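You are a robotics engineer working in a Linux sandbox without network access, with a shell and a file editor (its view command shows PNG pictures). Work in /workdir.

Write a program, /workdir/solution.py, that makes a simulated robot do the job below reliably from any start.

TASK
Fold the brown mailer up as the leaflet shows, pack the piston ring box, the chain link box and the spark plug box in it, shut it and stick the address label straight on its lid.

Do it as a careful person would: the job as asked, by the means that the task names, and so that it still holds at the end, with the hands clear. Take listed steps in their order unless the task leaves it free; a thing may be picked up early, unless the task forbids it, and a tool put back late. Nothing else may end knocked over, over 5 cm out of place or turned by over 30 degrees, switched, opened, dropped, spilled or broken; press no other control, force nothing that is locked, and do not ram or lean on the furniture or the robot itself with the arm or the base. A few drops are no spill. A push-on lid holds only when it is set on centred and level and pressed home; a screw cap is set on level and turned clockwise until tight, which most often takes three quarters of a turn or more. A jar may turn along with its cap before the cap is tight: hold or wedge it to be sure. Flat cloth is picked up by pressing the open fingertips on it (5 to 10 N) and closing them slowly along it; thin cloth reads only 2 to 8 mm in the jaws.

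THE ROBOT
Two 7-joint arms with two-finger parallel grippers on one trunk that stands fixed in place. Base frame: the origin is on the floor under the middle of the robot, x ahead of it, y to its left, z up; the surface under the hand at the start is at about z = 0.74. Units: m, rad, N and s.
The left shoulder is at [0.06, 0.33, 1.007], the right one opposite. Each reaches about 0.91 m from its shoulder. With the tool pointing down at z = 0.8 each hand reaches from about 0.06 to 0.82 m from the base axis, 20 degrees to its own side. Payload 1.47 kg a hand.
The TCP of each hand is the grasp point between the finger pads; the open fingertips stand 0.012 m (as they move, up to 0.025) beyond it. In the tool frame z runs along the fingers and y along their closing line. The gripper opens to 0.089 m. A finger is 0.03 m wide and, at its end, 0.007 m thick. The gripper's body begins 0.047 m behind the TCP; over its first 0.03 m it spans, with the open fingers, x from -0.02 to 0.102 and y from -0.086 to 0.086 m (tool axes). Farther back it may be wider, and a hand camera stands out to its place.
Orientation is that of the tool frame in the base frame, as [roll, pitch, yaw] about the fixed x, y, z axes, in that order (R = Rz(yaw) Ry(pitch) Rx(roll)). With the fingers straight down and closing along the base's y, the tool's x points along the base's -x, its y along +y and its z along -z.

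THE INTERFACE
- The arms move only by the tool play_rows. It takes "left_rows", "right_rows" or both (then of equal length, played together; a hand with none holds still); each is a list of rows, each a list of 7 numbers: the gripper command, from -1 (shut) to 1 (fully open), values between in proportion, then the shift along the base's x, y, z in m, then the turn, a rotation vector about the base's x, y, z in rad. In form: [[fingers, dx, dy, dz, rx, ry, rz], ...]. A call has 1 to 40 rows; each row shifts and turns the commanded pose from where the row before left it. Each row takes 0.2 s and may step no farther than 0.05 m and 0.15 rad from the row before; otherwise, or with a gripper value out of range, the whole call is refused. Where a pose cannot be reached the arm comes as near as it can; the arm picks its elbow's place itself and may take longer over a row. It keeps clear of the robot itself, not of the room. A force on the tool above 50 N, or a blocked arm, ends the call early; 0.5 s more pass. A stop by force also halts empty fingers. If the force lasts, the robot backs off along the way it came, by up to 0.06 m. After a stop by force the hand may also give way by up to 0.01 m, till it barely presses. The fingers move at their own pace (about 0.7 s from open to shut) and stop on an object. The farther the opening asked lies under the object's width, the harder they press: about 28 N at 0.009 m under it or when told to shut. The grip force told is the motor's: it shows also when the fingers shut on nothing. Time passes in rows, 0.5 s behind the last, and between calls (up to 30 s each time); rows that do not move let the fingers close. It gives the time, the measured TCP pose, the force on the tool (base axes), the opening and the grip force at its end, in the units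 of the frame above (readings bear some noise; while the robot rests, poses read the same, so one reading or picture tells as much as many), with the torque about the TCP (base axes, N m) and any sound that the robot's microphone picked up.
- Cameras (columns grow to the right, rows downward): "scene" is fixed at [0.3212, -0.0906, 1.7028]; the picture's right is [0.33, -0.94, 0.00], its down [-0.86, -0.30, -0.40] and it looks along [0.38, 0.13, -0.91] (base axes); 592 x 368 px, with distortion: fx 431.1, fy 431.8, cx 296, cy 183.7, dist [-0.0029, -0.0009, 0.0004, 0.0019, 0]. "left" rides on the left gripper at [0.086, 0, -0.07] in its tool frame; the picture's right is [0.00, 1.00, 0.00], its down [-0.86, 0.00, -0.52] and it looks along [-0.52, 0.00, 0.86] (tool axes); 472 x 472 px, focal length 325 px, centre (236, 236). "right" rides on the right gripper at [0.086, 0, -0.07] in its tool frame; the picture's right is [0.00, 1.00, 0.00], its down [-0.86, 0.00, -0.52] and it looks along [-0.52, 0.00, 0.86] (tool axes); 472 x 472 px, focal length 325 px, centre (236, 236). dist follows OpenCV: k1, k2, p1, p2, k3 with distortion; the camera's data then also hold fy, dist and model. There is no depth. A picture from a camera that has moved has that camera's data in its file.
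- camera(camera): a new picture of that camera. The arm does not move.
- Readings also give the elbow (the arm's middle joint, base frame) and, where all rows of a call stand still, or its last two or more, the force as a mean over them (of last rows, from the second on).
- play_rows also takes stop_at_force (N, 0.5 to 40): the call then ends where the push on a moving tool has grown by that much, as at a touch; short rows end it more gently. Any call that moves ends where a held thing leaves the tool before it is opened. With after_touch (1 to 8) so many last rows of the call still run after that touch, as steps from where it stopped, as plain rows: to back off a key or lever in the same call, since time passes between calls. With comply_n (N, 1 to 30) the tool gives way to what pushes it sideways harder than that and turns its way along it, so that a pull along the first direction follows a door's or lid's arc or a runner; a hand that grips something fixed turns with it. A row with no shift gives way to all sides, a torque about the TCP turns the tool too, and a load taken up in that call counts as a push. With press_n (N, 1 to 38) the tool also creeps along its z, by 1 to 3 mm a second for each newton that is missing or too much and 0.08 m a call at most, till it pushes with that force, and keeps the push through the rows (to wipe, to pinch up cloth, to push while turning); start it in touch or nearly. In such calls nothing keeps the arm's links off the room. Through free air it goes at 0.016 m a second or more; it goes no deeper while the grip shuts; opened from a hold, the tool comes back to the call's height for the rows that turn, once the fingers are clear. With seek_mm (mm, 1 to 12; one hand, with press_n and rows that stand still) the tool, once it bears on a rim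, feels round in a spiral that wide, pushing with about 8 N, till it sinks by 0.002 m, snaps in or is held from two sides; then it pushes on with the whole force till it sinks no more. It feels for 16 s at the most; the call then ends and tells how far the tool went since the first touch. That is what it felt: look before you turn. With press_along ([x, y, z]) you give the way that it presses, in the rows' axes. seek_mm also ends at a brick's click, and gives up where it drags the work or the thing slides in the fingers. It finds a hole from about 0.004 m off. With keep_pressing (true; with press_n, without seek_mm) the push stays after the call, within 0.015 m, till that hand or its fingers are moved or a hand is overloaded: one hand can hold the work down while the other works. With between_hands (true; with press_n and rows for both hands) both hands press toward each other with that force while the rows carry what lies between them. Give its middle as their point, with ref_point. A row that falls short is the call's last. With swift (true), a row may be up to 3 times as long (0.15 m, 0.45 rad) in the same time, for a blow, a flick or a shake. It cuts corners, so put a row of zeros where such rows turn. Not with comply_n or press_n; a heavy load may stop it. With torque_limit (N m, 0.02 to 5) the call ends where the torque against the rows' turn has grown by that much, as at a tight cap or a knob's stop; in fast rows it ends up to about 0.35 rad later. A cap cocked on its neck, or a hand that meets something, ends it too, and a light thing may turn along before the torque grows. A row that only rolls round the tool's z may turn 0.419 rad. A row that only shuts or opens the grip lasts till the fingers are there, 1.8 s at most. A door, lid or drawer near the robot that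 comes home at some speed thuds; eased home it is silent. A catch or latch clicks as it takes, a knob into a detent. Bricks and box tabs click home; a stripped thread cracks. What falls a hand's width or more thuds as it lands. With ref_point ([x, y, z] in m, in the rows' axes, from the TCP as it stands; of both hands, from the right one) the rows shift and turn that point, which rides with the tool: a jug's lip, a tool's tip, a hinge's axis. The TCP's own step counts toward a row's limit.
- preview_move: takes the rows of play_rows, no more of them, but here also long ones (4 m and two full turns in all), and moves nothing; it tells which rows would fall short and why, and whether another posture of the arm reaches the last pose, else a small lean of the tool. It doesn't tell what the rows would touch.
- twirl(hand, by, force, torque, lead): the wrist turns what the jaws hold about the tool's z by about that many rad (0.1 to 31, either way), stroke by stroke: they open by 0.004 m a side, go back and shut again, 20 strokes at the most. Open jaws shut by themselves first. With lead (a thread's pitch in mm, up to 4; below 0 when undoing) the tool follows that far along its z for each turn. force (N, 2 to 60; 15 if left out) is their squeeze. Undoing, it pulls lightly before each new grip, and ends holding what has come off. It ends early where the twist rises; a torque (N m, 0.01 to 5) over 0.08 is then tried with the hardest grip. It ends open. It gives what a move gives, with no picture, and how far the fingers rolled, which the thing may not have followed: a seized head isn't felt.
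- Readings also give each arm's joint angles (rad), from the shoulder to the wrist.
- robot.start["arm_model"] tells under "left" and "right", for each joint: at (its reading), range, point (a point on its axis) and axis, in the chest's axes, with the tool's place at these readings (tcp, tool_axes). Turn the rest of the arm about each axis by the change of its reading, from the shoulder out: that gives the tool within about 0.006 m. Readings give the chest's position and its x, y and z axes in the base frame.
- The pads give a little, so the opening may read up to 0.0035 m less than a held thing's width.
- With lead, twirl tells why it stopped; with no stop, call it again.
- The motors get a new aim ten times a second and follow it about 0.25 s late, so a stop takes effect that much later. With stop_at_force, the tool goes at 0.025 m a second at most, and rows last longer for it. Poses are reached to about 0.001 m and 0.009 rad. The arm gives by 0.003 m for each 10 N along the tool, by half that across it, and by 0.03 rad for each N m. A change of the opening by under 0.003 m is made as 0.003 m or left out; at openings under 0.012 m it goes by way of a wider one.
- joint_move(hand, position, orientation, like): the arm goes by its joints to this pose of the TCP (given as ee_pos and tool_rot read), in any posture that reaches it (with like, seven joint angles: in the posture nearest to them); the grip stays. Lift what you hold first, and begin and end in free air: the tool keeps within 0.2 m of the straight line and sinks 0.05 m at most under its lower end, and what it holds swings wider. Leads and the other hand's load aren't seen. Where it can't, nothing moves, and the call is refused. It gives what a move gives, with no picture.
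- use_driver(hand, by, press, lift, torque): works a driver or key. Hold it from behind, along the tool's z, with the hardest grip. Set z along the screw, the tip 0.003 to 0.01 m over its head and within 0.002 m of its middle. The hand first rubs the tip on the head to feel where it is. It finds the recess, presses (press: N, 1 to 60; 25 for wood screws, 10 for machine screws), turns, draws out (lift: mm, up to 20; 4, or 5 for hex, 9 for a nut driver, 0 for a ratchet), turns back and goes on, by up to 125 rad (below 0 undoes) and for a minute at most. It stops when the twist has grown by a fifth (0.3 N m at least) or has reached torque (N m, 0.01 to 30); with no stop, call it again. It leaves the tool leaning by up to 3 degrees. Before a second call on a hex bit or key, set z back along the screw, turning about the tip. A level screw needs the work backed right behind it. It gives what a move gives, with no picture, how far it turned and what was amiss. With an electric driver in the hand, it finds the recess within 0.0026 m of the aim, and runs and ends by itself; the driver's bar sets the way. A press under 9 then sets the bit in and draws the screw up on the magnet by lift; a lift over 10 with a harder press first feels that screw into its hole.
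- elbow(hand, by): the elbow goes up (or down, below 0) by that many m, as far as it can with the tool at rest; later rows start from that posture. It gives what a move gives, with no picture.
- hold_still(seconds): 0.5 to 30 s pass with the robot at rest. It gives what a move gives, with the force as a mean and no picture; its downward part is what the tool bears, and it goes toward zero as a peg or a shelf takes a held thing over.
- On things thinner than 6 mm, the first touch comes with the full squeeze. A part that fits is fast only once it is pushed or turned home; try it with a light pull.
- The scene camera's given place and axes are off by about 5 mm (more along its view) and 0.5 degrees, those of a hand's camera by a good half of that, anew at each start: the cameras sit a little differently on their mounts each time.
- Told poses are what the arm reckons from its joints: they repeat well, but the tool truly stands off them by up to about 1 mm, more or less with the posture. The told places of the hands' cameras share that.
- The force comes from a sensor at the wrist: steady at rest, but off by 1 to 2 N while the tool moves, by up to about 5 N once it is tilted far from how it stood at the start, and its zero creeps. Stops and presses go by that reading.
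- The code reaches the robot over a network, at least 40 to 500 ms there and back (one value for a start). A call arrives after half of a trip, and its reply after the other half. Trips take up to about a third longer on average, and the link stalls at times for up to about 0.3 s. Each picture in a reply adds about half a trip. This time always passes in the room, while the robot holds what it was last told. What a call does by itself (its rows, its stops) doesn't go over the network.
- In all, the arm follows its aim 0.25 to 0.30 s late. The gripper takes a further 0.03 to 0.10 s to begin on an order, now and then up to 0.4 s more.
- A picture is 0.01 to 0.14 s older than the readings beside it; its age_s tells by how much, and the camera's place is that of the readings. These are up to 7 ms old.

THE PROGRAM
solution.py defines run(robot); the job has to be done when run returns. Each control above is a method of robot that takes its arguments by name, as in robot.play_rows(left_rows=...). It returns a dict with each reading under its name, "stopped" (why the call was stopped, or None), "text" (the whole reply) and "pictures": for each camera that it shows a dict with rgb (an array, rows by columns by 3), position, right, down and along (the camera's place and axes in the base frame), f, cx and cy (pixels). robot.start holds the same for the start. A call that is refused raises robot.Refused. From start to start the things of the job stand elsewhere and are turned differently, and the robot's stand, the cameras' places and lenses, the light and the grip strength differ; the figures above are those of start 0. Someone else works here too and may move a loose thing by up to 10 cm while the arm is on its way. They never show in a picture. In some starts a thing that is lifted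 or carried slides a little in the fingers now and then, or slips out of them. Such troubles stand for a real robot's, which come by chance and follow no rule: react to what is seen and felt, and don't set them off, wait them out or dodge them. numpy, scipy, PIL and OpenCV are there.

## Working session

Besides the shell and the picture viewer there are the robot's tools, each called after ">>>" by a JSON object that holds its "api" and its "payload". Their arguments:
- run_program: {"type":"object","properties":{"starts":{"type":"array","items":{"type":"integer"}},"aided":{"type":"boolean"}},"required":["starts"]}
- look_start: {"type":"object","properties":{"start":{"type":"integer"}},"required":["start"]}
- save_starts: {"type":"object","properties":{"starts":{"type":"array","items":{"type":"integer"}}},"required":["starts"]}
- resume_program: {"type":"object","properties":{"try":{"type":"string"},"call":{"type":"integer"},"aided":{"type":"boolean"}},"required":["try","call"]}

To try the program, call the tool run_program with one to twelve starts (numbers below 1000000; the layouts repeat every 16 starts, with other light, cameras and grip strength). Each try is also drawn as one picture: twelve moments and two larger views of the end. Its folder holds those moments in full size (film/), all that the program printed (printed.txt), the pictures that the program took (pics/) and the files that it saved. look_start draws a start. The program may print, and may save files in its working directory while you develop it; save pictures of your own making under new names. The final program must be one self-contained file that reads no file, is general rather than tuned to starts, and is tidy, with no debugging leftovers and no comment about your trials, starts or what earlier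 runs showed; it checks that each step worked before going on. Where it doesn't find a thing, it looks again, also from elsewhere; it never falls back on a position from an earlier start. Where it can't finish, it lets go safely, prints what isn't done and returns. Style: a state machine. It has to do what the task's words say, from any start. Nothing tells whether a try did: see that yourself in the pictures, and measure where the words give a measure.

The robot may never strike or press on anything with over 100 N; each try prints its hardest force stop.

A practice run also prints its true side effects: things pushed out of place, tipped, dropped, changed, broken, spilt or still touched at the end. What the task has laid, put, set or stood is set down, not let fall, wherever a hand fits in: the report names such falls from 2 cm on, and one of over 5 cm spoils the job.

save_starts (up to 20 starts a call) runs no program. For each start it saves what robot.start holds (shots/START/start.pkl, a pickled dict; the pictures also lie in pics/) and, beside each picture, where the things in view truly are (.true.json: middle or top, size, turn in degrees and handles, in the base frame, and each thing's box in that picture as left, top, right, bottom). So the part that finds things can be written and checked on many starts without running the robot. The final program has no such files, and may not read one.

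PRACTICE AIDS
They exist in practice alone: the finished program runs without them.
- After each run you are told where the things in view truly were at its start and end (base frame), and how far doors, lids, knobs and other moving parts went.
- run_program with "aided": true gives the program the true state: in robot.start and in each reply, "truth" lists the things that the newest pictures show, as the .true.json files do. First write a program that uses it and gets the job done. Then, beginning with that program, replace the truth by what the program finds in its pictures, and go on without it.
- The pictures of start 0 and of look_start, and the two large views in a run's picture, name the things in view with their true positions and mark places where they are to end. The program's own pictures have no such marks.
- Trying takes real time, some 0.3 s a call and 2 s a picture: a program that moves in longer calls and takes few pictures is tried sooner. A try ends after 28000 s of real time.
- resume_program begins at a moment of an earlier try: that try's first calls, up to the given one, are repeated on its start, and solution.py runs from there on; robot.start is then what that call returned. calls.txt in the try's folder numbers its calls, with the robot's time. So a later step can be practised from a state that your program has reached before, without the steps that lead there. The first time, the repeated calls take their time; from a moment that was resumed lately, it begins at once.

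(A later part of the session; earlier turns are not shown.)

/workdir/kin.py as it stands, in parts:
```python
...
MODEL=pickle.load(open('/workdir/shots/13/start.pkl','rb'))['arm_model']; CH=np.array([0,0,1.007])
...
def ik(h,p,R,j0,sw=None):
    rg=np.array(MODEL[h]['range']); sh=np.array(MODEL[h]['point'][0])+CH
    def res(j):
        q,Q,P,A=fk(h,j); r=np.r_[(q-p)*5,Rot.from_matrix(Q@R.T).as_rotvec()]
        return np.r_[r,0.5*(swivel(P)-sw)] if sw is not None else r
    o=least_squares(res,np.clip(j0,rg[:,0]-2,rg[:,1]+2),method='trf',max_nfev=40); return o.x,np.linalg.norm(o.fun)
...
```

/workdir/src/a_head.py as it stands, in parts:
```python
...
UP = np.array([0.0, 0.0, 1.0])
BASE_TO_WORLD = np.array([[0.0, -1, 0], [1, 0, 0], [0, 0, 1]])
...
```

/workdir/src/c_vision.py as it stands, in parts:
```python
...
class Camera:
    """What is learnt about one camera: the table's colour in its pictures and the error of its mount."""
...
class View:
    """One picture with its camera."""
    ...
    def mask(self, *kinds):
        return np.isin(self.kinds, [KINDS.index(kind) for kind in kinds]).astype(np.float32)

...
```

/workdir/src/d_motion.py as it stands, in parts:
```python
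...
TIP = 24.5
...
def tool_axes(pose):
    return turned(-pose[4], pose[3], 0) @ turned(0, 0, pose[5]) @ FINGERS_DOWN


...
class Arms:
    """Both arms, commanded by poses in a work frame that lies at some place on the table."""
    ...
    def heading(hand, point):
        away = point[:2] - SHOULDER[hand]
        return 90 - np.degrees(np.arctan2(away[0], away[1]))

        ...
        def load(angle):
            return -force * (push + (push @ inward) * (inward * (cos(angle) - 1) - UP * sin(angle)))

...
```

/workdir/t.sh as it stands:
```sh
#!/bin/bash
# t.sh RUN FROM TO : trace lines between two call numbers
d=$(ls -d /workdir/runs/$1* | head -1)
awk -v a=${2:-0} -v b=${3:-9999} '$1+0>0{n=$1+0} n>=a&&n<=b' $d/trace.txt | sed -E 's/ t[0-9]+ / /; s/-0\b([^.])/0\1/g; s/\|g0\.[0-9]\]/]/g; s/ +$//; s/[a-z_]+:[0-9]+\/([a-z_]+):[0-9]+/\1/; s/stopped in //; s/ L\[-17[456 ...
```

>>> {"api": "run_program", "payload": {"starts": [8,10,14,15,1,5], "aided": true}}

```text
start 8: the program ran to its end; ended at 1519 s after 671 calls; force stops 0; side effects: none; picture: runs/092_start8/film.png
truly, at the start (base frame, m): brown mailer middle [0.614, 0.048, 0.741], turned -125.0 degrees; piston ring box middle [0.547, 0.376, 0.748], turned 129.0 degrees; brown mailer inside top [0.617, 0.045, 0.743], turned -125.0 degrees; chain link box middle [0.691, 0.371, 0.748], turned 46.0 degrees; spark plug box middle [0.498, 0.229, 0.75], turned -19.0 degrees; address label middle [0.713, -0.229, 0.815], turned -103.0 degrees; brown mailer right inner wall middle [0.504, -0.109, 0.741], turned to 0.0 degrees (shut 90.0, open 0.0); brown mailer right wall top middle [0.524, -0.081, 0.741], turned to 0.0 degrees (shut 90.0, open 0.0); brown mailer right outer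 wall middle [0.544, -0.053, 0.741], turned to -0.0 degrees (shut 90.0, open 0.0); brown mailer right front ear middle [0.481, 0.005, 0.741], turned to -0.0 degrees (shut 90.0, open 0.0); brown mailer right back ear middle [0.619, -0.092, 0.741], turned to 0.0 degrees (shut 90.0, open 0.0); brown mailer front wall middle [0.544, 0.097, 0.741], turned to 0.0 degrees (shut 90.0, open 0.0); brown mailer right lid wing middle [0.694, -0.134, 0.741], turned to 0.0 degrees (shut 90.0, open 0.0); brown mailer back wall middle [0.684, -0.001, 0.741], turned to -0.0 degrees (shut 90.0, open 0.0); new cylinder barrel middle [0.49, 0.528, 0.778], turned -90.0 degrees; label feeder middle [0.759, -0.24, 0.777], turned -103.0 degrees
truly, at the end (base frame, m): brown mailer middle [0.526, -0.007, 0.741], turned -89.0 degrees; spark plug box middle [0.45, 0.31, 0.75], turned 45.0 degrees; address label middle [0.524, -0.028, 0.804], turned -90.0 degrees; brown mailer left wall top middle [0.524, 0.08, 0.805], turned to 78.8 degrees (shut 90.0, open 0.0); brown mailer right wall top middle [0.527, -0.095, 0.805], turned to 81.1 degrees (shut 90.0, open 0.0); brown mailer left lid wing middle [0.526, 0.071, 0.779], turned to 93.2 degrees (shut 90.0, open 0.0); brown mailer right lid wing middle [0.528, -0.085, 0.779], turned to 95.7 degrees (shut 90.0, open 0.0); brown mailer left outer wall middle [0.524, 0.084, 0.773], turned to 89.7 degrees (shut 90.0, open 0.0); brown mailer right outer wall middle [0.527, -0.098, 0.773], turned to 89.6 degrees (shut 90.0, open 0.0); brown mailer left inner wall middle [0.524, 0.077, 0.775], turned to 100.4 degrees (shut 90.0, open 0.0); brown mailer right inner wall middle [0.527, -0.091, 0.775], turned to 98.1 degrees (shut 90.0, open 0.0);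 brown mailer lid middle [0.526, -0.007, 0.802], turned to 91.5 degrees (shut 90.0, open 0.0); brown mailer back wall middle [0.579, -0.007, 0.773], turned to 91.0 degrees (shut 90.0, open 0.0); brown mailer front wall middle [0.471, -0.008, 0.773], turned to 89.3 degrees (shut 90.0, open 0.0); brown mailer tuck flap middle [0.474, -0.008, 0.772], turned to 88.1 degrees (shut 90.0, open 0.0); label feeder middle [0.759, -0.24, 0.777], turned -103.0 degrees
truly, parts that move: brown mailer right inner wall turns from 90 (shut) to 0 (open) degrees: 0 at the start, 0 to 154.6 on the way, 98.1 at the end; brown mailer right wall top turns from 90 (shut) to 0 (open) degrees: 0 at the start, -1 to 85 on the way, 81.1 at the end; brown mailer right outer wall turns from 90 (shut) to 0 (open) degrees: -0 at the start, -0.1 to 90.5 on the way, 89.6 at the end; brown mailer right front ear turns from 90 (shut) to 0 (open) degrees: -0 at the start, -27.9 to 153.1 on the way, 89.5 at the end; brown mailer right back ear turns from 90 (shut) to 0 (open) degrees: 0 at the start, -52.8 to 150.1 on the way, 89.5 at the end; brown mailer front wall turns from 90 (shut) to 0 (open) degrees: 0 at the start, -2.3 to 147.1 on the way, 89.3 at the end; brown mailer right lid wing turns from 90 (shut) to 0 (open) degrees: 0 at the start, -1.1 to 161.8 on the way, 95.7 at the end; brown mailer back wall turns from 90 (shut) to 0 (open) degrees: -0 at the start, -0 to 153.5 on the way, 91 at the end
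survey@23:the mailer was moved while it was being measured; pack@438:a box has slipped out of the jaws; END; None; 671

start 10: the program ran to its end; ended at 1362 s after 641 calls; force stops 0; side effects: none; picture: runs/092_start10/film.png
truly, at the start (base frame, m): brown mailer middle [0.562, -0.09, 0.741], turned -113.0 degrees; piston ring box middle [0.608, 0.224, 0.748], turned -38.0 degrees; brown mailer inside top [0.566, -0.092, 0.743], turned -113.0 degrees; chain link box middle [0.701, 0.303, 0.748], turned -83.0 degrees; spark plug box middle [0.772, 0.105, 0.75], turned -34.0 degrees; address label middle [0.534, -0.377, 0.815], turned -95.0 degrees; label feeder middle [0.582, -0.381, 0.777], turned -95.0 degrees; brown mailer right back ear middle [0.596, -0.225, 0.741], turned to 0.0 degrees (shut 90.0, open 0.0); brown mailer right wall top middle [0.5, -0.235, 0.741], turned to 0.0 degrees (shut 90.0, open 0.0); brown mailer right inner wall middle [0.487, -0.266, 0.741], turned to 0.0 degrees (shut 90.0, open 0.0); brown mailer right outer wall middle [0.514, -0.203, 0.741], turned to -0.0 degrees (shut 90.0, open 0.0); brown mailer right lid wing middle [0.678, -0.251, 0.741], turned to 0.0 degrees (shut 90.0, open 0.0); new cylinder barrel middle [0.49, 0.428, 0.778], turned -90.0 degrees; brown mailer back wall middle [0.641, -0.124, 0.741], turned to -0.0 degrees (shut 90.0, open 0.0); brown mailer right front ear middle [0.441, -0.16, 0.741], turned to -0.0 degrees (shut 90.0, open 0.0); brown mailer lid middle [0.718, -0.156, 0.741], turned to -0.0 degrees (shut 90.0, open 0.0)
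truly, at the end (base frame, m): brown mailer middle [0.525, -0.007, 0.741], turned -90.0 degrees; address label middle [0.522, -0.026, 0.804], turned -91.0 degrees; brown mailer left wall top middle [0.526, 0.081, 0.805], turned to 78.6 degrees (shut 90.0, open 0.0); brown mailer right wall top middle [0.525, -0.094, 0.805], turned to 78.8 degrees (shut 90.0, open 0.0); brown mailer left lid wing middle [0.527, 0.071, 0.779], turned to 94.0 degrees (shut 90.0, open 0.0); brown mailer right lid wing middle [0.526, -0.084, 0.779], turned to 95.3 degrees (shut 90.0, open 0.0); brown mailer left outer wall middle [0.526, 0.084, 0.773], turned to 89.7 degrees (shut 90.0, open 0.0); brown mailer right outer wall middle [0.525, -0.098, 0.773], turned to 89.7 degrees (shut 90.0, open 0.0); brown mailer left inner wall middle [0.526, 0.077, 0.775], turned to 100.6 degrees (shut 90.0, open 0.0); brown mailer right inner wall middle [0.525, -0.091, 0.775], turned to 100.5 degrees (shut 90.0, open 0.0); brown mailer lid middle [0.526, -0.007, 0.802], turned to 91.5 degrees (shut 90.0, open 0.0); brown mailer back wall middle [0.579, -0.007, 0.773], turned to 91.0 degrees (shut 90.0, open 0.0); brown mailer front wall middle [0.471, -0.007, 0.773], turned to 89.3 degrees (shut 90.0, open 0.0); brown mailer tuck flap middle [0.474, -0.007, 0.772], turned to 88.1 degrees (shut 90.0, open 0.0); label feeder middle [0.578, -0.381, 0.777], turned -95.0 degrees; new cylinder barrel middle [0.49, 0.428, 0.778], turned -90.0 degrees
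truly, parts that move: brown mailer right back ear turns from 90 (shut) to 0 (open) degrees: 0 at the start, -50.4 to 151.2 on the way, 89.5 at the end; brown mailer right wall top turns from 90 (shut) to 0 (open) degrees: 0 at the start, -0.2 to 84.8 on the way, 78.8 at the end; brown mailer right inner wall turns from 90 (shut) to 0 (open) degrees: 0 at the start, 0 to 154.6 on the way, 100.5 at the end; brown mailer right outer wall turns from 90 (shut) to 0 (open) degrees: -0 at the start, -0.1 to 90.5 on the way, 89.7 at the end; brown mailer right lid wing turns from 90 (shut) to 0 (open) degrees: 0 at the start, -0.8 to 161.6 on the way, 95.3 at the end; brown mailer back wall turns from 90 (shut) to 0 (open) degrees: -0 at the start, -0 to 152.8 on the way, 91 at the end; brown mailer right front ear turns from 90 (shut) to 0 (open) degrees: -0 at the start, -29 to 152.5 on the way, 89.5 at the end; brown mailer lid turns from 90 (shut) to 0 (open) degrees: -0 at the start, -63.9 to 91.5 on the way, 91.5 at the end
END; None; 641

start 14: the program ran to its end; ended at 1358 s after 638 calls; force stops 0; side effects: none; picture: runs/092_start14/film.png
truly, at the start (base frame, m): brown mailer middle [0.528, 0.063, 0.741], turned -91.0 degrees; piston ring box middle [0.742, 0.257, 0.748], turned -129.0 degrees; brown mailer inside top [0.532, 0.062, 0.743], turned -91.0 degrees; chain link box middle [0.659, 0.275, 0.748], turned -154.0 degrees; spark plug box middle [0.634, 0.371, 0.75], turned 124.0 degrees; address label middle [0.582, -0.234, 0.815], turned -118.0 degrees; brown mailer right front ear middle [0.442, -0.047, 0.741], turned to -0.0 degrees (shut 90.0, open 0.0); brown mailer right wall top middle [0.525, -0.095, 0.741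], turned to 0.0 degrees (shut 90.0, open 0.0); brown mailer right inner wall middle [0.525, -0.129, 0.741], turned to 0.0 degrees (shut 90.0, open 0.0); brown mailer right outer wall middle [0.526, -0.06, 0.741], turned to -0.0 degrees (shut 90.0, open 0.0); new camshaft middle [0.43, 0.676, 0.768], turned -90.0 degrees; brown mailer right back ear middle [0.61, -0.05, 0.741], turned to 0.0 degrees (shut 90.0, open 0.0); brown mailer front wall middle [0.443, 0.064, 0.741], turned to 0.0 degrees (shut 90.0, open 0.0); label feeder middle [0.625, -0.257, 0.777], turned -118.0 degrees; new cylinder barrel middle [0.44, 0.528, 0.778], turned -90.0 degrees; dowel block middle [0.43, 0.757, 0.749], turned -90.0 degrees
truly, at the end (base frame, m): brown mailer middle [0.527, 0.077, 0.741], turned -90.0 degrees; address label middle [0.525, 0.058, 0.804], turned -91.0 degrees; brown mailer right wall top middle [0.528, -0.01, 0.805], turned to 76.2 degrees (shut 90.0, open 0.0); brown mailer left wall top middle [0.526, 0.165, 0.805], turned to 80.2 degrees (shut 90.0, open 0.0); brown mailer right lid wing middle [0.529, 0.0, 0.779], turned to 95.2 degrees (shut 90.0, open 0.0); brown mailer left lid wing middle [0.528, 0.154, 0.779], turned to 96.1 degrees (shut 90.0, open 0.0); brown mailer right outer wall middle [0.528, -0.014, 0.773], turned to 89.7 degrees (shut 90.0, open 0.0); brown mailer left outer wall middle [0.526, 0.168, 0.773], turned to 89.6 degrees (shut 90.0, open 0.0); brown mailer right inner wall middle [0.528, -0.007, 0.775], turned to 103.0 degrees (shut 90.0, open 0.0); brown mailer left inner wall middle [0.527, 0.161, 0.775], turned to 99.1 degrees (shut 90.0, open 0.0); brown mailer lid middle [0.528, 0.077, 0.802], turned to 91.5 degrees (shut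 90.0, open 0.0); label feeder middle [0.624, -0.257, 0.777], turned -117.0 degrees; brown mailer back wall middle [0.581, 0.078, 0.773], turned to 91.0 degrees (shut 90.0, open 0.0); brown mailer front wall middle [0.473, 0.077, 0.773], turned to 89.4 degrees (shut 90.0, open 0.0); brown mailer tuck flap middle [0.476, 0.077, 0.772], turned to 88.1 degrees (shut 90.0, open 0.0); new cylinder barrel middle [0.44, 0.528, 0.778], turned -90.0 degrees
truly, parts that move: brown mailer right front ear turns from 90 (shut) to 0 (open) degrees: -0 at the start, -32.4 to 151.3 on the way, 89.5 at the end; brown mailer right wall top turns from 90 (shut) to 0 (open) degrees: 0 at the start, 0 to 81.5 on the way, 76.2 at the end; brown mailer right inner wall turns from 90 (shut) to 0 (open) degrees: 0 at the start, 0 to 154.5 on the way, 103 at the end; brown mailer right outer wall turns from 90 (shut) to 0 (open) degrees: -0 at the start, -0.1 to 90.5 on the way, 89.7 at the end; brown mailer right back ear turns from 90 (shut) to 0 (open) degrees: 0 at the start, -57.6 to 151.9 on the way, 89.5 at the end; brown mailer front wall turns from 90 (shut) to 0 (open) degrees: 0 at the start, -2.4 to 148.1 on the way, 89.4 at the end; brown mailer back wall turns from 90 (shut) to 0 (open) degrees: -0 at the start, -0 to 154.9 on the way, 91 at the end; brown mailer left outer wall turns from 90 (shut) to 0 (open) degrees: -0 at the start, -0.1 to 90.5 on the way, 89.6 at the end
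END; None; 638

start 15: the program ran to its end; ended at 1506 s after 621 calls; force stops 0; side effects: none; picture: runs/092_start15/film.png
truly, at the start (base frame, m): brown mailer middle [0.562, 0.033, 0.741], turned -107.0 degrees; piston ring box middle [0.671, 0.363, 0.748], turned 52.0 degrees; brown mailer inside top [0.565, 0.032, 0.743], turned -107.0 degrees; chain link box middle [0.773, 0.255, 0.748], turned -103.0 degrees; spark plug box middle [0.773, 0.358, 0.75], turned 93.0 degrees; address label middle [0.692, -0.324, 0.815], turned -97.0 degrees; brown mailer right inner wall middle [0.505, -0.15, 0.741], turned to 0.0 degrees (shut 90.0, open 0.0); brown mailer right wall top middle [0.515, -0.117, 0.741], turned to 0.0 degrees (shut 90.0, open 0.0); brown mailer right front ear middle [0.449, -0.049, 0.741], turned to -0.0 degrees (shut 90.0, open 0.0); brown mailer right outer wall middle [0.526, -0.084, 0.741], turned to -0.0 degrees (shut 90.0, open 0.0); brown mailer right back ear middle [0.609, -0.098, 0.741], turned to 0.0 degrees (shut 90.0, open 0.0); brown mailer left front ear middle [0.514, 0.164, 0.741], turned to -0.0 degrees (shut 90.0, open 0.0); brown mailer front wall middle [0.48, 0.058, 0.741], turned to 0.0 degrees (shut 90.0, open 0.0); brown mailer left wall top middle [0.608, 0.183, 0.741], turned to 0.0 degrees (shut 90.0, open 0.0); brown mailer left inner wall middle [0.618, 0.216, 0.741], turned to 0.0 degrees (shut 90.0, open 0.0); brown mailer left outer wall middle [0.598, 0.15, 0.741], turned to -0.0 degrees (shut 90.0, open 0.0)
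truly, at the end (base frame, m): brown mailer middle [0.524, 0.002, 0.741], turned -91.0 degrees; address label middle [0.521, -0.018, 0.804], turned -92.0 degrees; brown mailer left wall top middle [0.526, 0.09, 0.805], turned to 77.2 degrees (shut 90.0, open 0.0); brown mailer right wall top middle [0.522, -0.085, 0.805], turned to 74.6 degrees (shut 90.0, open 0.0); brown mailer left lid wing middle [0.527, 0.081, 0.779], turned to 93.1 degrees (shut 90.0, open 0.0); brown mailer left outer wall middle [0.526, 0.093, 0.773], turned to 89.7 degrees (shut 90.0, open 0.0); brown mailer left inner wall middle [0.526, 0.086, 0.775], turned to 102.0 degrees (shut 90.0, open 0.0); brown mailer right lid wing middle [0.523, -0.074, 0.779], turned to 96.9 degrees (shut 90.0, open 0.0); brown mailer right outer wall middle [0.522, -0.089, 0.773], turned to 89.8 degrees (shut 90.0, open 0.0); brown mailer right inner wall middle [0.522, -0.082, 0.775], turned to 104.5 degrees (shut 90.0, open 0.0); brown mailer lid middle [0.524, 0.002, 0.802], turned to 91.5 degrees (shut 90.0, open 0.0); brown mailer back wall middle [0.577, 0.001, 0.773], turned to 91.0 degrees (shut 90.0, open 0.0); brown mailer front wall middle [0.47, 0.004, 0.773], turned to 89.4 degrees (shut 90.0, open 0.0); brown mailer tuck flap middle [0.473, 0.003, 0.772], turned to 88.1 degrees (shut 90.0, open 0.0); label feeder middle [0.735, -0.328, 0.777], turned -99.0 degrees; new cylinder barrel middle [0.54, 0.478, 0.778], turned -90.0 degrees
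truly, parts that move: brown mailer right inner wall turns from 90 (shut) to 0 (open) degrees: 0 at the start, 0 to 154.5 on the way, 104.5 at the end; brown mailer right wall top turns from 90 (shut) to 0 (open) degrees: 0 at the start, -0.2 to 81 on the way, 74.6 at the end; brown mailer right front ear turns from 90 (shut) to 0 (open) degrees: -0 at the start, -35.3 to 149.2 on the way, 89.5 at the end; brown mailer right outer wall turns from 90 (shut) to 0 (open) degrees: -0 at the start, -0 to 90.5 on the way, 89.8 at the end; brown mailer right back ear turns from 90 (shut) to 0 (open) degrees: 0 at the start, -45.3 to 152.2 on the way, 89.5 at the end; brown mailer left front ear turns from 90 (shut) to 0 (open) degrees: -0 at the start, -35.3 to 153.8 on the way, 89.5 at the end; brown mailer front wall turns from 90 (shut) to 0 (open) degrees: 0 at the start, -4.2 to 148.7 on the way, 89.4 at the end; brown mailer left wall top turns from 90 (shut) to 0 (open) degrees: 0 at the start, -0.2 to 81.3 on the way, 77.2 at the end
END; None; 621

start 1: the program ran to its end; ended at 1726 s after 723 calls; force stops 1, the hardest at 50 N; side effects: parcel label is still touched; picture: runs/092_start1/film.png
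truly, at the start (base frame, m): brown mailer middle [0.454, -0.142, 0.741], turned -81.0 degrees; piston ring box middle [0.708, 0.054, 0.748], turned 110.0 degrees; brown mailer inside top [0.458, -0.141, 0.743], turned -81.0 degrees; chain link box middle [0.571, 0.142, 0.748], turned -66.0 degrees; spark plug box middle [0.624, 0.244, 0.75], turned -107.0 degrees; address label middle [0.594, -0.346, 0.815], turned -84.0 degrees; brown mailer front wall middle [0.37, -0.155, 0.741], turned to 0.0 degrees (shut 90.0, open 0.0); brown mailer right front ear middle [0.387, -0.264, 0.741], turned to -0.0 degrees (shut 90.0, open 0.0); brown mailer right outer wall middle [0.472, -0.263, 0.741], turned to -0.0 degrees (shut 90.0, open 0.0); brown mailer back wall middle [0.539, -0.129, 0.741], turned to -0.0 degrees (shut 90.0, open 0.0); brown mailer right wall top middle [0.478, -0.297, 0.741], turned to 0.0 degrees (shut 90.0, open 0.0); brown mailer right back ear middle [0.554, -0.239, 0.741], turned to 0.0 degrees (shut 90.0, open 0.0); brown mailer left front ear middle [0.354, -0.044, 0.741], turned to -0.0 degrees (shut 90.0, open 0.0); brown mailer left outer wall middle [0.435, -0.021, 0.741], turned to -0.0 degrees (shut 90.0, open 0.0); brown mailer right inner wall middle [0.483, -0.331, 0.741], turned to 0.0 degrees (shut 90.0, open 0.0); brown mailer left back ear middle [0.52, -0.019, 0.741], turned to 0.0 degrees (shut 90.0, open 0.0)
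truly, at the end (base frame, m): brown mailer middle [0.523, -0.007, 0.741], turned -90.0 degrees; address label middle [0.524, -0.028, 0.82], turned -90.0 degrees; brown mailer right wall top middle [0.523, -0.095, 0.805], turned to 81.8 degrees (shut 90.0, open 0.0); brown mailer right lid wing middle [0.524, -0.084, 0.779], turned to 96.1 degrees (shut 90.0, open 0.0); brown mailer lid middle [0.523, -0.007, 0.802], turned to 91.5 degrees (shut 90.0, open 0.0); brown mailer right front ear middle [0.493, -0.095, 0.772], turned to 89.5 degrees (shut 90.0, open 0.0); brown mailer right inner wall middle [0.523, -0.091, 0.775], turned to 97.5 degrees (shut 90.0, open 0.0); brown mailer right outer wall middle [0.523, -0.098, 0.773], turned to 89.6 degrees (shut 90.0, open 0.0); brown mailer tuck flap middle [0.471, -0.007, 0.772], turned to 88.1 degrees (shut 90.0, open 0.0); brown mailer front wall middle [0.468, -0.007, 0.773], turned to 89.5 degrees (shut 90.0, open 0.0); brown mailer back wall middle [0.576, -0.007, 0.773], turned to 90.9 degrees (shut 90.0, open 0.0); brown mailer left lid wing middle [0.524, 0.071, 0.779], turned to 93.4 degrees (shut 90.0, open 0.0); brown mailer left wall top middle [0.522, 0.081, 0.805], turned to 80.4 degrees (shut 90.0, open 0.0); brown mailer left inner wall middle [0.522, 0.077, 0.775], turned to 98.9 degrees (shut 90.0, open 0.0); brown mailer left outer wall middle [0.522, 0.084, 0.773], turned to 89.6 degrees (shut 90.0, open 0.0); label feeder middle [0.64, -0.342, 0.777], turned -84.0 degrees
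truly, parts that move: brown mailer front wall turns from 90 (shut) to 0 (open) degrees: 0 at the start, -0.1 to 148.7 on the way, 89.5 at the end; brown mailer right front ear turns from 90 (shut) to 0 (open) degrees: -0 at the start, -35.4 to 151.4 on the way, 89.5 at the end; brown mailer right outer wall turns from 90 (shut) to 0 (open) degrees: -0 at the start, -0.1 to 90.5 on the way, 89.6 at the end; brown mailer back wall turns from 90 (shut) to 0 (open) degrees: -0 at the start, -0 to 155.1 on the way, 90.9 at the end; brown mailer right wall top turns from 90 (shut) to 0 (open) degrees: 0 at the start, -0.1 to 85.4 on the way, 81.8 at the end; brown mailer right back ear turns from 90 (shut) to 0 (open) degrees: 0 at the start, -58.5 to 151.1 on the way, 89.5 at the end; brown mailer left front ear turns from 90 (shut) to 0 (open) degrees: -0 at the start, -35.4 to 154.2 on the way, 89.5 at the end; brown mailer left outer wall turns from 90 (shut) to 0 (open) degrees: -0 at the start, -0.1 to 90.5 on the way, 89.6 at the end
lock_side@332:the tabs have not clicked into the slots; lay_label@672:a move was cut short (out of reach); lay_label@689:a move was cut short (out of reach); lay_label@706:a move was cut short (out of reach); lay_label@723:a move was cut short (out of reach); END; recover; 723

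start 5: the program ran to its end; ended at 1285 s after 588 calls; force stops 0; side effects: none; picture: runs/092_start5/film.png
truly, at the start (base frame, m): brown mailer middle [0.454, -0.033, 0.741], turned -110.0 degrees; piston ring box middle [0.74, 0.177, 0.748], turned -54.0 degrees; brown mailer inside top [0.458, -0.034, 0.743], turned -110.0 degrees; chain link box middle [0.598, 0.235, 0.748], turned -109.0 degrees; spark plug box middle [0.447, 0.219, 0.75], turned -153.0 degrees; address label middle [0.577, -0.332, 0.815], turned -113.0 degrees; brown mailer right outer wall middle [0.413, -0.148, 0.741], turned to -0.0 degrees (shut 90.0, open 0.0); brown mailer right wall top middle [0.401, -0.181, 0.741], turned to 0.0 degrees (shut 90.0, open 0.0); brown mailer right inner wall middle [0.39, -0.213, 0.741], turned to 0.0 degrees (shut 90.0, open 0.0); brown mailer right back ear middle [0.496, -0.166, 0.741], turned to 0.0 degrees (shut 90.0, open 0.0); brown mailer right front ear middle [0.338, -0.109, 0.741], turned to -0.0 degrees (shut 90.0, open 0.0); brown mailer right lid wing middle [0.58, -0.187, 0.741], turned to 0.0 degrees (shut 90.0, open 0.0); brown mailer back wall middle [0.535, -0.062, 0.741], turned to -0.0 degrees (shut 90.0, open 0.0); brown mailer front wall middle [0.374, -0.004, 0.741], turned to 0.0 degrees (shut 90.0, open 0.0); brown mailer left front ear middle [0.413, 0.1, 0.741], turned to -0.0 degrees (shut 90.0, open 0.0); brown mailer left inner wall middle [0.519, 0.147, 0.741], turned to 0.0 degrees (shut 90.0, open 0.0)
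truly, at the end (base frame, m): brown mailer middle [0.522, 0.035, 0.741], turned -90.0 degrees; address label middle [0.519, 0.015, 0.804], turned -91.0 degrees; brown mailer left wall top middle [0.522, 0.123, 0.805], turned to 80.8 degrees (shut 90.0, open 0.0); brown mailer right wall top middle [0.522, -0.053, 0.805], turned to 77.6 degrees (shut 90.0, open 0.0); brown mailer left lid wing middle [0.523, 0.112, 0.779], turned to 95.2 degrees (shut 90.0, open 0.0); brown mailer left outer wall middle [0.522, 0.126, 0.773], turned to 89.6 degrees (shut 90.0, open 0.0); brown mailer left inner wall middle [0.522, 0.119, 0.775], turned to 98.4 degrees (shut 90.0, open 0.0); brown mailer right lid wing middle [0.523, -0.042, 0.779], turned to 96.2 degrees (shut 90.0, open 0.0); brown mailer right outer wall middle [0.522, -0.056, 0.773], turned to 89.7 degrees (shut 90.0, open 0.0); brown mailer right inner wall middle [0.522, -0.049, 0.775], turned to 101.6 degrees (shut 90.0, open 0.0); brown mailer lid middle [0.522, 0.035, 0.802], turned to 91.5 degrees (shut 90.0, open 0.0); brown mailer back wall middle [0.575, 0.035, 0.773], turned to 91.0 degrees (shut 90.0, open 0.0); brown mailer front wall middle [0.467, 0.035, 0.773], turned to 89.3 degrees (shut 90.0, open 0.0); brown mailer tuck flap middle [0.471, 0.035, 0.772], turned to 88.1 degrees (shut 90.0, open 0.0); new cylinder barrel middle [0.44, 0.428, 0.778], turned -90.0 degrees; new cylinder head middle [0.567, 0.428, 0.766], turned -90.0 degrees
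truly, parts that move: brown mailer right outer wall turns from 90 (shut) to 0 (open) degrees: -0 at the start, -0 to 90.5 on the way, 89.7 at the end; brown mailer right wall top turns from 90 (shut) to 0 (open) degrees: 0 at the start, -1 to 81.5 on the way, 77.6 at the end; brown mailer right inner wall turns from 90 (shut) to 0 (open) degrees: 0 at the start, 0 to 154.6 on the way, 101.6 at the end; brown mailer right back ear turns from 90 (shut) to 0 (open) degrees: 0 at the start, -48.6 to 150.1 on the way, 89.5 at the end; brown mailer right front ear turns from 90 (shut) to 0 (open) degrees: -0 at the start, -27.9 to 151 on the way, 89.5 at the end; brown mailer right lid wing turns from 90 (shut) to 0 (open) degrees: 0 at the start, -1.1 to 162.1 on the way, 96.2 at the end; brown mailer back wall turns from 90 (shut) to 0 (open) degrees: -0 at the start, -0 to 152.3 on the way, 91 at the end; brown mailer front wall turns from 90 (shut) to 0 (open) degrees: 0 at the start, -0.1 to 147 on the way, 89.3 at the end
smooth_label@578:a move was cut short (out of reach); recover@582:a move was cut short (out of reach); recover@584:a move was cut short (out of reach); recover@586:a move was cut short (out of reach); recover@588:a move was cut short (out of reach); END; recover; 588
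```

```bash
cd /workdir; W=200 ./t.sh 092_start8 405 462; grep -h PULL runs/092*/trace.txt | awk '{print $2,$3,$4,$5,$6,$7,$8,$9,$10}' | sort | uniq -c | sort -k10 -n -r | awk '$5<240' | head -20
```

```text
405 lock_side:1377 L[-94 11 16|-4 1 7|g13.3] R[36 -3 5|2 -1 30] M -4 -1 0 0
406 grip L[-94 12 16|0 3 3|g15.9] R[36 -3 5|2 -1 30] M -4 -1 0 0
407 lock_side:1382 L[-89 11 23|-1 1 -1|g15.9] R[36 -3 5|2 -2 30] M -4 -1 0 0
408 lock_side:1383 L[-87 11 30|0 1 1|g24.4] R[36 -3 5|2 -1 30] M -4 -1 0 0
409 lock_side:1384 L[-87 0 90|0 1 0|g24.4] R[35 -3 5|2 -1 30] M -4 -1 0 0
410 ease_off L[-87 0 89|0 1 0|g24.4] R[36 -3 5|0 0 1] M -4 0 0 0 FR=89
411 ease_off L[-87 0 89|0 0 0|g24.4] R[36 -3 114|0 1 0] M -4 0 0 0
412 home L[-173 10 250|0 0 0|g24.4] M -4 0 0 0
413 home L[-173 10 249|0 0 0|g24.4] M -4 0 0 0
414 straighte M -4 0 0 0  joint_move
  LOOK () err 0.9 -0.5 -0.3 LI=-33/-36 TU=0/1 cpu0.8
STATE shift_mailer 416 -1
417 hold_fron L[-172 11 250|0 0 0|g24.4] R[70 -53 109|0 0 0|g24.1] M -1 1 0 0
418 hold_fron L[-172 11 250|0 0 0|g24.4] R[30 -54 45|0 0 0|g24.1] M -1 1 0 0
419 grip L[-172 11 250|0 0 0|g24.4] R[30 -53 45|0 0 0|g2.9/25] M 0 1 0 0
  LOOK (-1,) err 0.6 1.2 0.3 LI=-32/-36 TU=0/1 cpu0.6
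421 shift_mai:1457 L[-177 -15 250|0 0 0|g24.4] R[31 -53 45|0 0 0|g2.9/25] M 0 1 0 0
422 grip L[-177 -15 250|0 0 0|g24.4] R[30 -53 45|0 0 0|g13.9] M 0 0 0 0
423 free_fron L[-177 -15 250|0 0 0|g24.4] R[130 -85 129|-1 1 0|g13.9] M 0 0 0 0
424 home M 0 0 0 0
  LOOK () err 0.9 0.9 -0.2 LI=-32/-36 TU=0/0 cpu0.7
STATE pack 426 -1
427 pick L[-372 547 95|0 0 0|g76.0] R[175 489 249|0 0 0|g13.9] M 0 478 0 0
  SEE piston ring box -375.7 548.7 -141.3 err 0.3 1.7 -0.3
429 pick L[-376 548 40|0 0 0|g76.0] R[175 489 249|0 0 0|g13.9] M 0 478 0 0
430 pick L[-375 548 5|0 0 0|g76.0] R[175 489 249|0 1 0|g13.9] M 0 478 0 0
431 grip L[-375 548 5|0 0 0|g55.1/16] R[175 489 249|0 0 0|g13.9] M 0 478 0 0
432 pick L[-376 548 40|0 0 0|g55.1/16] R[175 489 249|0 1 0|g13.9] M 0 478 0 0
433 pack:1417 L[-377 68 95|0 0 0|g55.1/16] M -1 -1 0 0
434 pack:1419 L[-250 -11 95|0 0 0|g55.1/16] M -1 -1 0 0
435 home L[-250 -11 95|0 0 0|g55.1/17] M -1 -1 0 0
  LOOK (1,) err 0.6 1.3 -0.5 LI=-32/-36 TU=1/0 cpu0.6
437 pack:1424 L[-58 -10 95|0 0 0|g48.7] M 0 -1 1 0 row 8 (left hand): the held thing left the tool;
438 pack:1424 L[-24 20 87|0 1 0|g48.7] M 0 -1 1 0
TROUBLE a box has slipped out of the jaws
STATE recover 438 -1
439 back_off L[-24 20 127|0 0 0|g48.7] M 0 -1 1 0
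440 back_off L[-24 20 127|0 0 0|g48.7] M 0 -1 1 0
441 home M 0 -1 1 0
442 home M 0 -1 1 0
  LOOK () err 0.1 1.5 -0.1 LI=-32/-36 TU=-1/0 cpu0.5
STATE pack 450 -1
451 pick L[-375 548 95|0 0 0|g76.0] R[175 488 250|0 0 0|g13.9] M 1 478 0 0
  SEE piston ring box None err
453 step_asid L[-600 290 340|0 0 0|g76.0] R[600 290 340|0 0 0|g13.9] M 1 478 0 0
455 pick L[-128 470 125|0 0 0|g76.0] R[600 290 340|0 1 0|g13.9] M 1 478 0 0
  SEE piston ring box -120.6 468.0 -94.2 err 1.4 1.0 0.8
457 pick L[-120 468 40|0 0 0|g76.0] R[600 290 340|0 0 0|g13.9] M 1 478 0 0
458 pick L[-120 468 5|0 0 0|g76.0] R[600 290 340|0 1 0|g13.9] M 1 479 0 0
459 grip L[-120 468 5|0 0 0|g55.7/17] R[600 290 340|0 0 0|g13.9] M 1 479 0 0
460 pick L[-120 467 40|0 0 0|g55.7/17] R[600 290 340|0 1 0|g13.9] M 1 479 0 0
461 pack:1417 L[-121 -13 95|0 0 0|g55.1/17] R[599 -188 340|0 0 0|g13.9] M 1 -1 0 0
462 pack:1419 L[-250 -10 95|0 0 0|g55.1/17] R[599 -188 340|0 0 0|g13.9] M 1 -1 0 0
      1 -1 -15 119 239 0 0 180 by 16
      2 1 -72 608 200 0 0 0 by 13
      1 -1 -255 773 95 8 -3 -20 by 11
      1 -1 -105 773 95 -4 -7 60 by 11
      1 -1 -255 774 95 23 -6 -14 by 10
      1 -1 -106 771 95 -4 -7 56 by 10
      1 -1 -54 709 95 0 -0 -70 by 9
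      1 -1 -250 740 95 24 -0 0 by 8
      1 -1 -54 707 95 0 -0 -70 by 7
      1 1 15 112 234 0 0 0 by 4
      1 -1 -255 774 45 23 -6 -14 by 4
      1 -1 -106 771 45 -4 -7 56 by 3
      1 -1 -250 740 45 24 -0 0 by 2
      1 -1 -177 742 95 0 -0 -53 by 2
      1 -1 -151 291 95 0 0 -52 by 2
```

```bash
cd /workdir; W=260 ./t.sh 092_start1/ 655 674; W=260 ./t.sh 092_start5 560 584
```

```text
561 lay_label:1614 R[53 -8 124|-1 0 0] M -1 0 0 0
562 lay_label:1617 L[-29 40 245|1 -1 0] R[53 -7 125|-1 1 0] M -1 0 0 0
564 lay_label:1617 L[46 40 245|1 -1 0] R[53 -8 124|-1 1 0] M -1 0 0 0
566 lay_label:1617 L[10 -5 245|1 -1 0] R[53 -8 124|-1 0 0] M -1 0 0 0
  FIT 1.6 1.0 0.3 -5.3 -6.5 unsure 0.1 0.2 0.3 0.2 0.4 met 0.92
568 lay_label:1624 L[-100 10 200|1 -1 0] R[53 -8 124|-1 0 0] M -1 0 0 0
  LOOK (-1,) err 0.9 -0.7 0.1 cpu0.4
570 lay_label:1626 L[-100 10 200|1 -1 0] R[51 -9 98|-1 0 0] M -1 1 0 0
571 lay_label:1627 L[-100 10 200|1 -1 0] R[51 -18 72|-1 1 0] M -1 1 0 0
572 lay_label:1629 L[1 15 77|0 -1 -1] R[51 -18 72|-1 1 0] M -1 1 0 0
573 lay_label:1630 L[0 15 73|-1 -4 8] R[51 -18 72|-1 1 0] M -1 1 0 0
574 lay_label:1631 L[0 16 73|-1 -4 8] R[52 -18 75|-1 0 0|g10.0] M -1 1 0 0
575 lay_label:1632 L[0 16 73|-1 -3 8] R[51 -48 75|-1 1 0|g10.0] M -1 1 0 0
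576 lay_label:1633 L[0 16 73|-1 -4 9] R[150 -70 151|-1 1 0|g10.0] M -1 1 0 0
577 lay_label:1634 L[0 14 100|0 -1 -1] R[150 -70 151|-1 1 0|g10.0] M -1 1 0 0
STATE smooth_label 577 -1
578 home L[-140 11 230|1 0 0] R[167 -18 216|-1 1 0|g10.0] M -1 1 0 0  right hand out of reach, approached as far as the arm can: row 6 (row 6: joint 3, 5 at its end (1 is at the shoulder); short by 0.02 m and 0.087 rad)
TROUBLE a move was cut short (out of reach)
STATE recover 578 -1
579 grip L[-140 11 230|1 -1 0] R[167 -18 217|-1 1 0|g16.0] M -1 1 0 0
580 back_off L[-140 11 230|1 -1 0] R[166 -26 256|-1 1 0|g16.0] M -1 1 0 0
581 back_off L[-140 11 230|1 -1 0] R[166 -26 256|-1 1 0|g16.0] M -1 1 0 0
582 home L[-157 11 240|1 0 0] R[169 -18 256|-1 1 0|g16.0] M -1 1 0 0  right hand out of reach, approached as far as the arm can: row 2 (row 2: joint 3, 5 at its end (1 is at the shoulder); short by 0.012 m and 0.07 rad)
TROUBLE a move was cut short (out of reach)
STATE recover 582 -1
583 grip L[-157 11 240|1 -1 0] R[169 -18 255|-1 1 0|g16.0] M -1 1 0 0
584 home L[-166 11 245|1 -1 0] R[171 -12 253|-1 1 0|g16.0] M -1 1 0 0  right hand out of reach, approached as far as the arm can: row 2 (row 2: joint 3, 5 at its end (1 is at the shoulder); short by 0.009 m and 0.07 rad)
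TROUBLE a move was cut short (out of reach)
STATE recover 584 -1awk: fatal: cannot open file `/workdir/runs/092_start1/calls.txt/trace.txt' for reading: Not a directory
```

```bash
cd /workdir; cat > tmp/ins.py <<'E'
import sys,json,cv2,re,glob,numpy as np
src=''.join(open(f'/workdir/src/{n}.py').read() for n in('a_head','b_model','c_vision'))
exec(src)
PAL=np.array([(60,120,60),(150,150,150),(40,90,150),(0,0,255),(255,80,0),(0,255,255),(255,255,255),(0,0,0)],np.uint8)
def pic(f):
    d=json.load(open(f[:-4]+'.json')); d['rgb']=cv2.imread(f)[...,::-1]; return d
out=[]
for d in sorted(glob.glob('/workdir/runs/092*')+glob.glob('/workdir/runs/090*')):
    fs=sorted(glob.glob(d+'/pics/*_right.png')); best=None
    for f in fs:
        j=json.load(open(f[:-4]+'.json'))
        if abs(j['position'][2]-1.0845)<0.01 and 480<int(f.split('/')[-1][:3])<600:
            v=View(pic(f),Camera(),0); n=v.mask('red').sum()
            if n>300: best=f,v
    if best:
        f,v=best; y,x=[int(np.median(a)) for a in np.nonzero(cv2.erode(v.mask('red'),np.ones((3,3))))]; y=np.clip(y,80,390); x=np.clip(x,85,385)
        out.append(np.vstack([cv2.imread(f)[y-80:y+80,x-85:x+85],PAL[v.kinds][y-80:y+80,x-85:x+85]])); print(f[14:],end=' ')
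while len(out)%6: out.append(out[0]*0)
cv2.imwrite('/workdir/tmp/m.png',cv2.resize(np.vstack([np.hstack(out[i:i+6]) for i in range(0,len(out),6)]),None,fx=1.3,fy=1.3))
E
python3 tmp/ins.py; sed -i 's#runs/$1\* |#runs/$1 /workdir/runs/$1* 2>/dev/null |#' t.sh; W=260 ./t.sh 092_start1 660 674
```

```text
090_start1/pics/552_right.png 090_start2/pics/577_right.png 090_start4/pics/597_right.png 090_start5/pics/552_right.png 090_start6/pics/591_right.png 090_start7/pics/543_right.png 092_start1/pics/592_right.png 092_start10/pics/578_right.png 092_start14/pics/571_right.png 092_start15/pics/566_right.png 092_start5/pics/556_right.png 092_start8/pics/577_right.png 660 home R[366 57 168|-2 2 0] M 1 1 0 0
  LOOK (-1,) err -0.2 -0.8 0.1 cpu0.6
662 lay_label:1614 L[-176 8 250|0 0 0|g88.4] R[53 -8 125|-1 2 0] M 0 1 0 0
663 lay_label:1617 L[-30 39 244|0 0 0] R[53 -8 124|-1 2 0] M 0 1 0 0
665 lay_label:1617 L[45 39 245|0 0 0] R[53 -8 124|-1 2 0] M 0 1 0 0
667 lay_label:1617 L[10 -5 245|0 0 0] R[53 -8 124|-1 2 0] M 0 1 0 0
  FIT 1.7 1.7 1.2 -5.2 -5.8 unsure 0.2 0.2 0.3 0.2 0.4 met 0.96
669 lay_label:1624 L[-100 10 200|0 0 0] R[53 -8 124|-1 2 0] M 0 1 0 0
  LOOK (-1,) err 0.2 -1.2 0.2 cpu0.7
671 lay_label:1626 L[-100 10 201|0 0 0] R[52 -9 98|-1 2 0] M 0 1 0 0
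672 lay_label:1627 L[-100 10 201|0 0 0] R[53 -12 88|-1 2 0] M 0 1 0 0  right hand out of reach, approached as far as the arm can: row 5 (row 5: joint 1, 6 at its end (1 is at the shoulder); short by 0.004 m and 0.0 rad)
TROUBLE a move was cut short (out of reach)
STATE recover 672 -1
673 back_off L[-100 10 241|0 0 0] R[53 -12 88|-1 2 0] M 0 1 0 0
674 back_off L[-100 10 240|0 0 0] R[53 -12 88|-1 2 0] M 0 1 0 0
```

View /workdir/tmp/m.png

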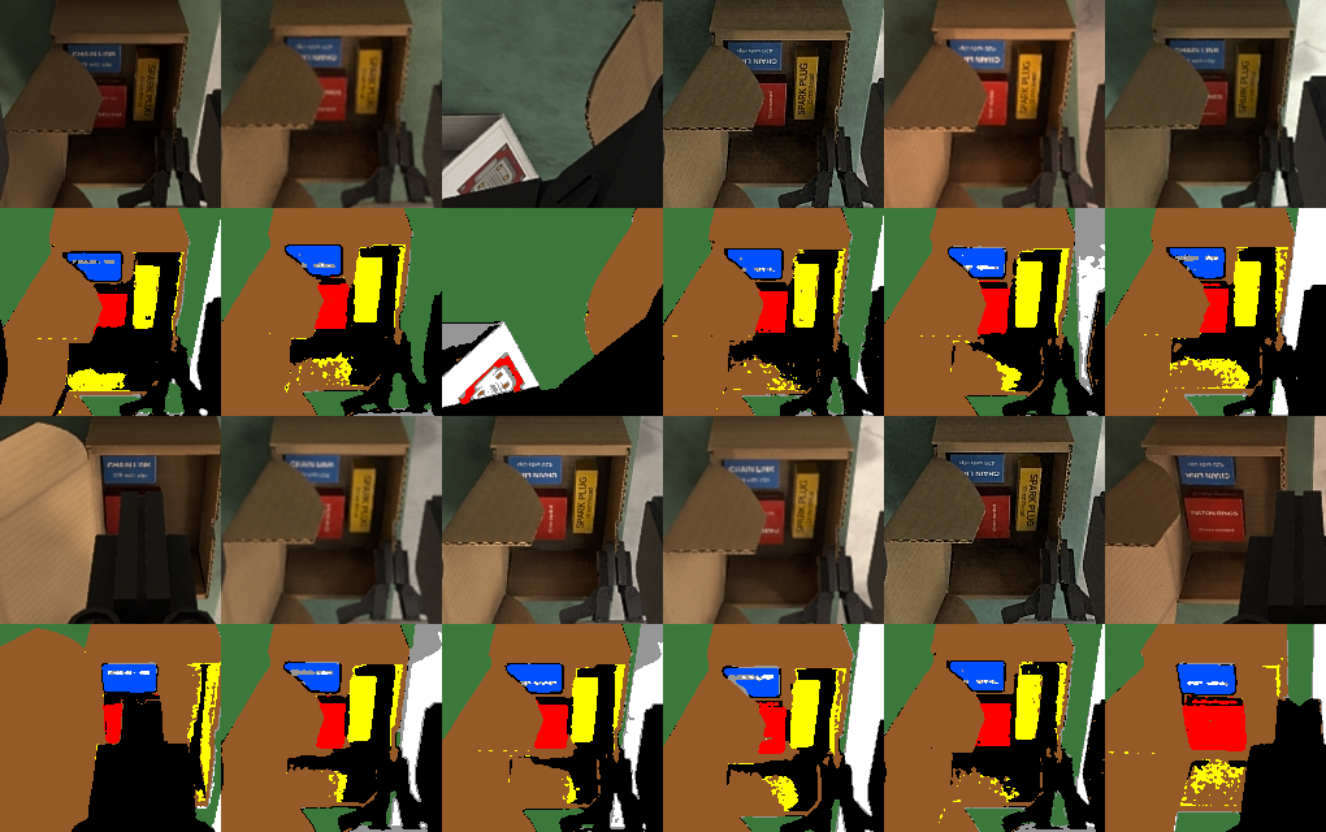

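```bash
cd /workdir; cat > tmp/ins2.py <<'E'
import sys,json,cv2,re,glob,numpy as np
src=''.join(open(f'/workdir/src/{n}.py').read() for n in('a_head','b_model','c_vision'))
exec(src)
def pic(f):
    d=json.load(open(f[:-4]+'.json')); d['rgb']=cv2.imread(f)[...,::-1]; return d
for f in '090_start1/pics/552_right.png 090_start2/pics/577_right.png 090_start5/pics/552_right.png 090_start6/pics/591_right.png 090_start7/pics/543_right.png 092_start1/pics/592_right.png 092_start10/pics/578_right.png 092_start14/pics/571_right.png 092_start15/pics/566_right.png 092_start5/pics/556_right.png 092_start8/pics/577_right.png'.split():
    v=View(pic('/workdir/runs/'+f),Camera(),0); log=np.log(cv2.GaussianBlur(v.rgb,(0,0),0.7)+4); hue=log[...,[0,2]]-log[...,[1]]-v.camera.tint[:2]; L=log.mean(-1)-v.camera.tint[2]
    lab,n=ndimage.label(v.mask('yellow')); o=[]
    for i in range(1,n+1):
        m=lab==i
        if m.sum()>150: o.append(f'n{m.sum()} r{np.median(hue[m][:,0]):.2f} b{np.round(np.percentile(hue[m][:,1],[5,50,90]),2)} L{np.median(L[m]):.1f};')
    print(f[:11],*o)
E
python3 tmp/ins2.py
```

```text
090_start1/ n828 r0.50 b[-1.49 -0.91 -0.53] L-0.6; n601 r0.57 b[-0.51 -0.42 -0.37] L-1.0;
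090_start2/ n186 r0.56 b[-0.54 -0.46 -0.4 ] L-1.0; n965 r0.48 b[-1.93 -1.   -0.65] L-0.4; n232 r0.57 b[-0.47 -0.39 -0.35] L-1.1;
090_start5/ n216 r0.55 b[-0.6  -0.46 -0.38] L-1.0; n843 r0.48 b[-1.42 -0.79 -0.5 ] L-0.4;
090_start6/ n318 r0.58 b[-0.62 -0.52 -0.44] L-1.0; n947 r0.47 b[-1.87 -1.12 -0.74] L-0.3; n241 r0.63 b[-0.52 -0.43 -0.37] L-1.1;
090_start7/ n220 r0.55 b[-0.49 -0.41 -0.36] L-1.0; n936 r0.50 b[-1.83 -0.94 -0.55] L-0.4; n512 r0.56 b[-0.44 -0.38 -0.36] L-1.0;
092_start1/ n618 r0.57 b[-0.5  -0.4  -0.36] L-0.9;
092_start10 n959 r0.48 b[-1.76 -1.01 -0.67] L-0.3; n234 r0.57 b[-0.53 -0.43 -0.37] L-1.0;
092_start14 n247 r0.57 b[-0.54 -0.46 -0.42] L-0.9; n913 r0.48 b[-1.71 -1.04 -0.72] L-0.4;
092_start15 n1036 r0.47 b[-1.55 -0.82 -0.49] L-0.2; n296 r0.54 b[-0.47 -0.4  -0.36] L-1.0; n348 r0.55 b[-0.43 -0.38 -0.36] L-1.1;
092_start5/ n880 r0.49 b[-1.5  -0.85 -0.51] L-0.4; n217 r0.56 b[-0.61 -0.46 -0.38] L-1.0;
092_start8/ n350 r0.57 b[-0.43 -0.38 -0.36] L-1.0;
```

```bash
cd /workdir; cat > tmp/k1.py <<'E'
import sys; sys.path.insert(0,'/workdir')
from kin import *
src=''.join(open(f'/workdir/src/{n}.py').read() for n in('a_head','b_model','d_motion')); exec(src)
print(np.round(MODEL['right']['range'],2).tolist())
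def sc(h,q,sws=(-60,-30,0,30,60)):
    R=BASE_TO_WORLD.T@tool_axes(q); p=(BASE_TO_WORLD.T@(np.array(q[:3])+740*UP)-R[:,2]*TIP)/1000; s=1 if h=='right' else -1
    hd=Arms.heading(s,np.array(q[:3])); j0=np.radians([s*(hd-90),17,0,103,0,57,s*(hd-q[5])]); j0,_=ik(h,p,R,j0,0.); print(q)
    for w in sws:
        j=j0
        for ww in np.linspace(0,w,4)[1:]: j,e=ik(h,p,R,j,np.radians(ww))
        print('  ',w,np.round(j,2),'x' if e>0.01 else '')
if __name__=='__main__':
  for q in ([60,505,72,0,-55,0],[60,515,165,0,-55,0],[380,575,168,-7,-66,6],[380,520,168,-7,-66,6],[157,453,150,0,-30,0]): sc('right',q)
E
python3 tmp/k1.py
```

```text
[[-3.05, 3.05], [-2.02, 2.06], [-3.05, 3.05], [-0.05, 3.16], [-3.05, 3.05], [-1.66, 3.11], [-3.05, 3.05]]
[60, 505, 72, 0, -55, 0]
   -60 [-0.65  1.06  1.44  2.53 -2.3   1.46  3.66] 
   -30 [-0.47  0.56  1.24  2.48 -2.11  1.07  3.91] 
   0 [ 0.72  0.21  0.    2.42 -2.02  0.65  4.15] 
   30 [ 1.86  0.57 -1.19  2.34 -2.07  0.22  4.51] 
   60 [ 2.12  1.17 -1.16  2.28 -4.04  0.07  7.08] 
[60, 515, 165, 0, -55, 0]
   -60 [ 2.34 -1.02 -1.42  2.5  -2.08  1.44  3.48] 
   -30 [ 2.26 -0.51 -1.45  2.46 -1.89  1.01  3.65] 
   0 [ 0.68 -0.02 -0.01  2.43 -1.75  0.55  3.78] 
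   30 [-0.93 -0.5   1.47  2.41 -1.6   0.09  3.87] 
   60 [-1.04 -1.    1.41  2.35 -1.59 -0.38  4.11] 
[380, 575, 168, -7, -66, 6]
   -60 [-1.29  1.05  1.45  2.71  0.45 -1.28  0.23] 
   -30 [-1.14  0.56  1.17  2.76  0.29 -1.11  0.78] 
   0 [-0.09  0.25 -0.    2.78  0.02 -1.04  1.36] 
   30 [ 0.97  0.56 -1.18  2.76 -0.26 -1.1   1.95] 
   60 [ 1.12  1.05 -1.46  2.72 -0.44 -1.25  2.5 ] 
[380, 520, 168, -7, -66, 6]
   -60 [-1.41  1.04  1.5   2.9   0.43 -1.36  0.28] 
   -30 [-1.31  0.53  1.3   2.94  0.26 -1.19  0.81] 
   0 [-0.11  0.16 -0.    2.96 -0.01 -1.14  1.36] 
   30 [ 1.09  0.53 -1.3   2.94 -0.27 -1.2   1.91] 
   60 [ 1.18  1.04 -1.5   2.89 -0.43 -1.36  2.44] 
[157, 453, 150, 0, -30, 0]
   -60 [ 1.84 -1.04 -1.18  2.61 -1.52  1.22  3.08] 
   -30 [ 1.51 -0.58 -1.    2.63 -1.26  0.75  2.99] 
   0 [ 0.45 -0.32 -0.    2.71 -0.68  0.35  2.61] 
   30 [-0.46 -0.57  1.07  2.71  0.61  0.33  1.68] 
   60 [-0.74 -1.04  1.3   2.63  1.24  0.73  1.26] 
```

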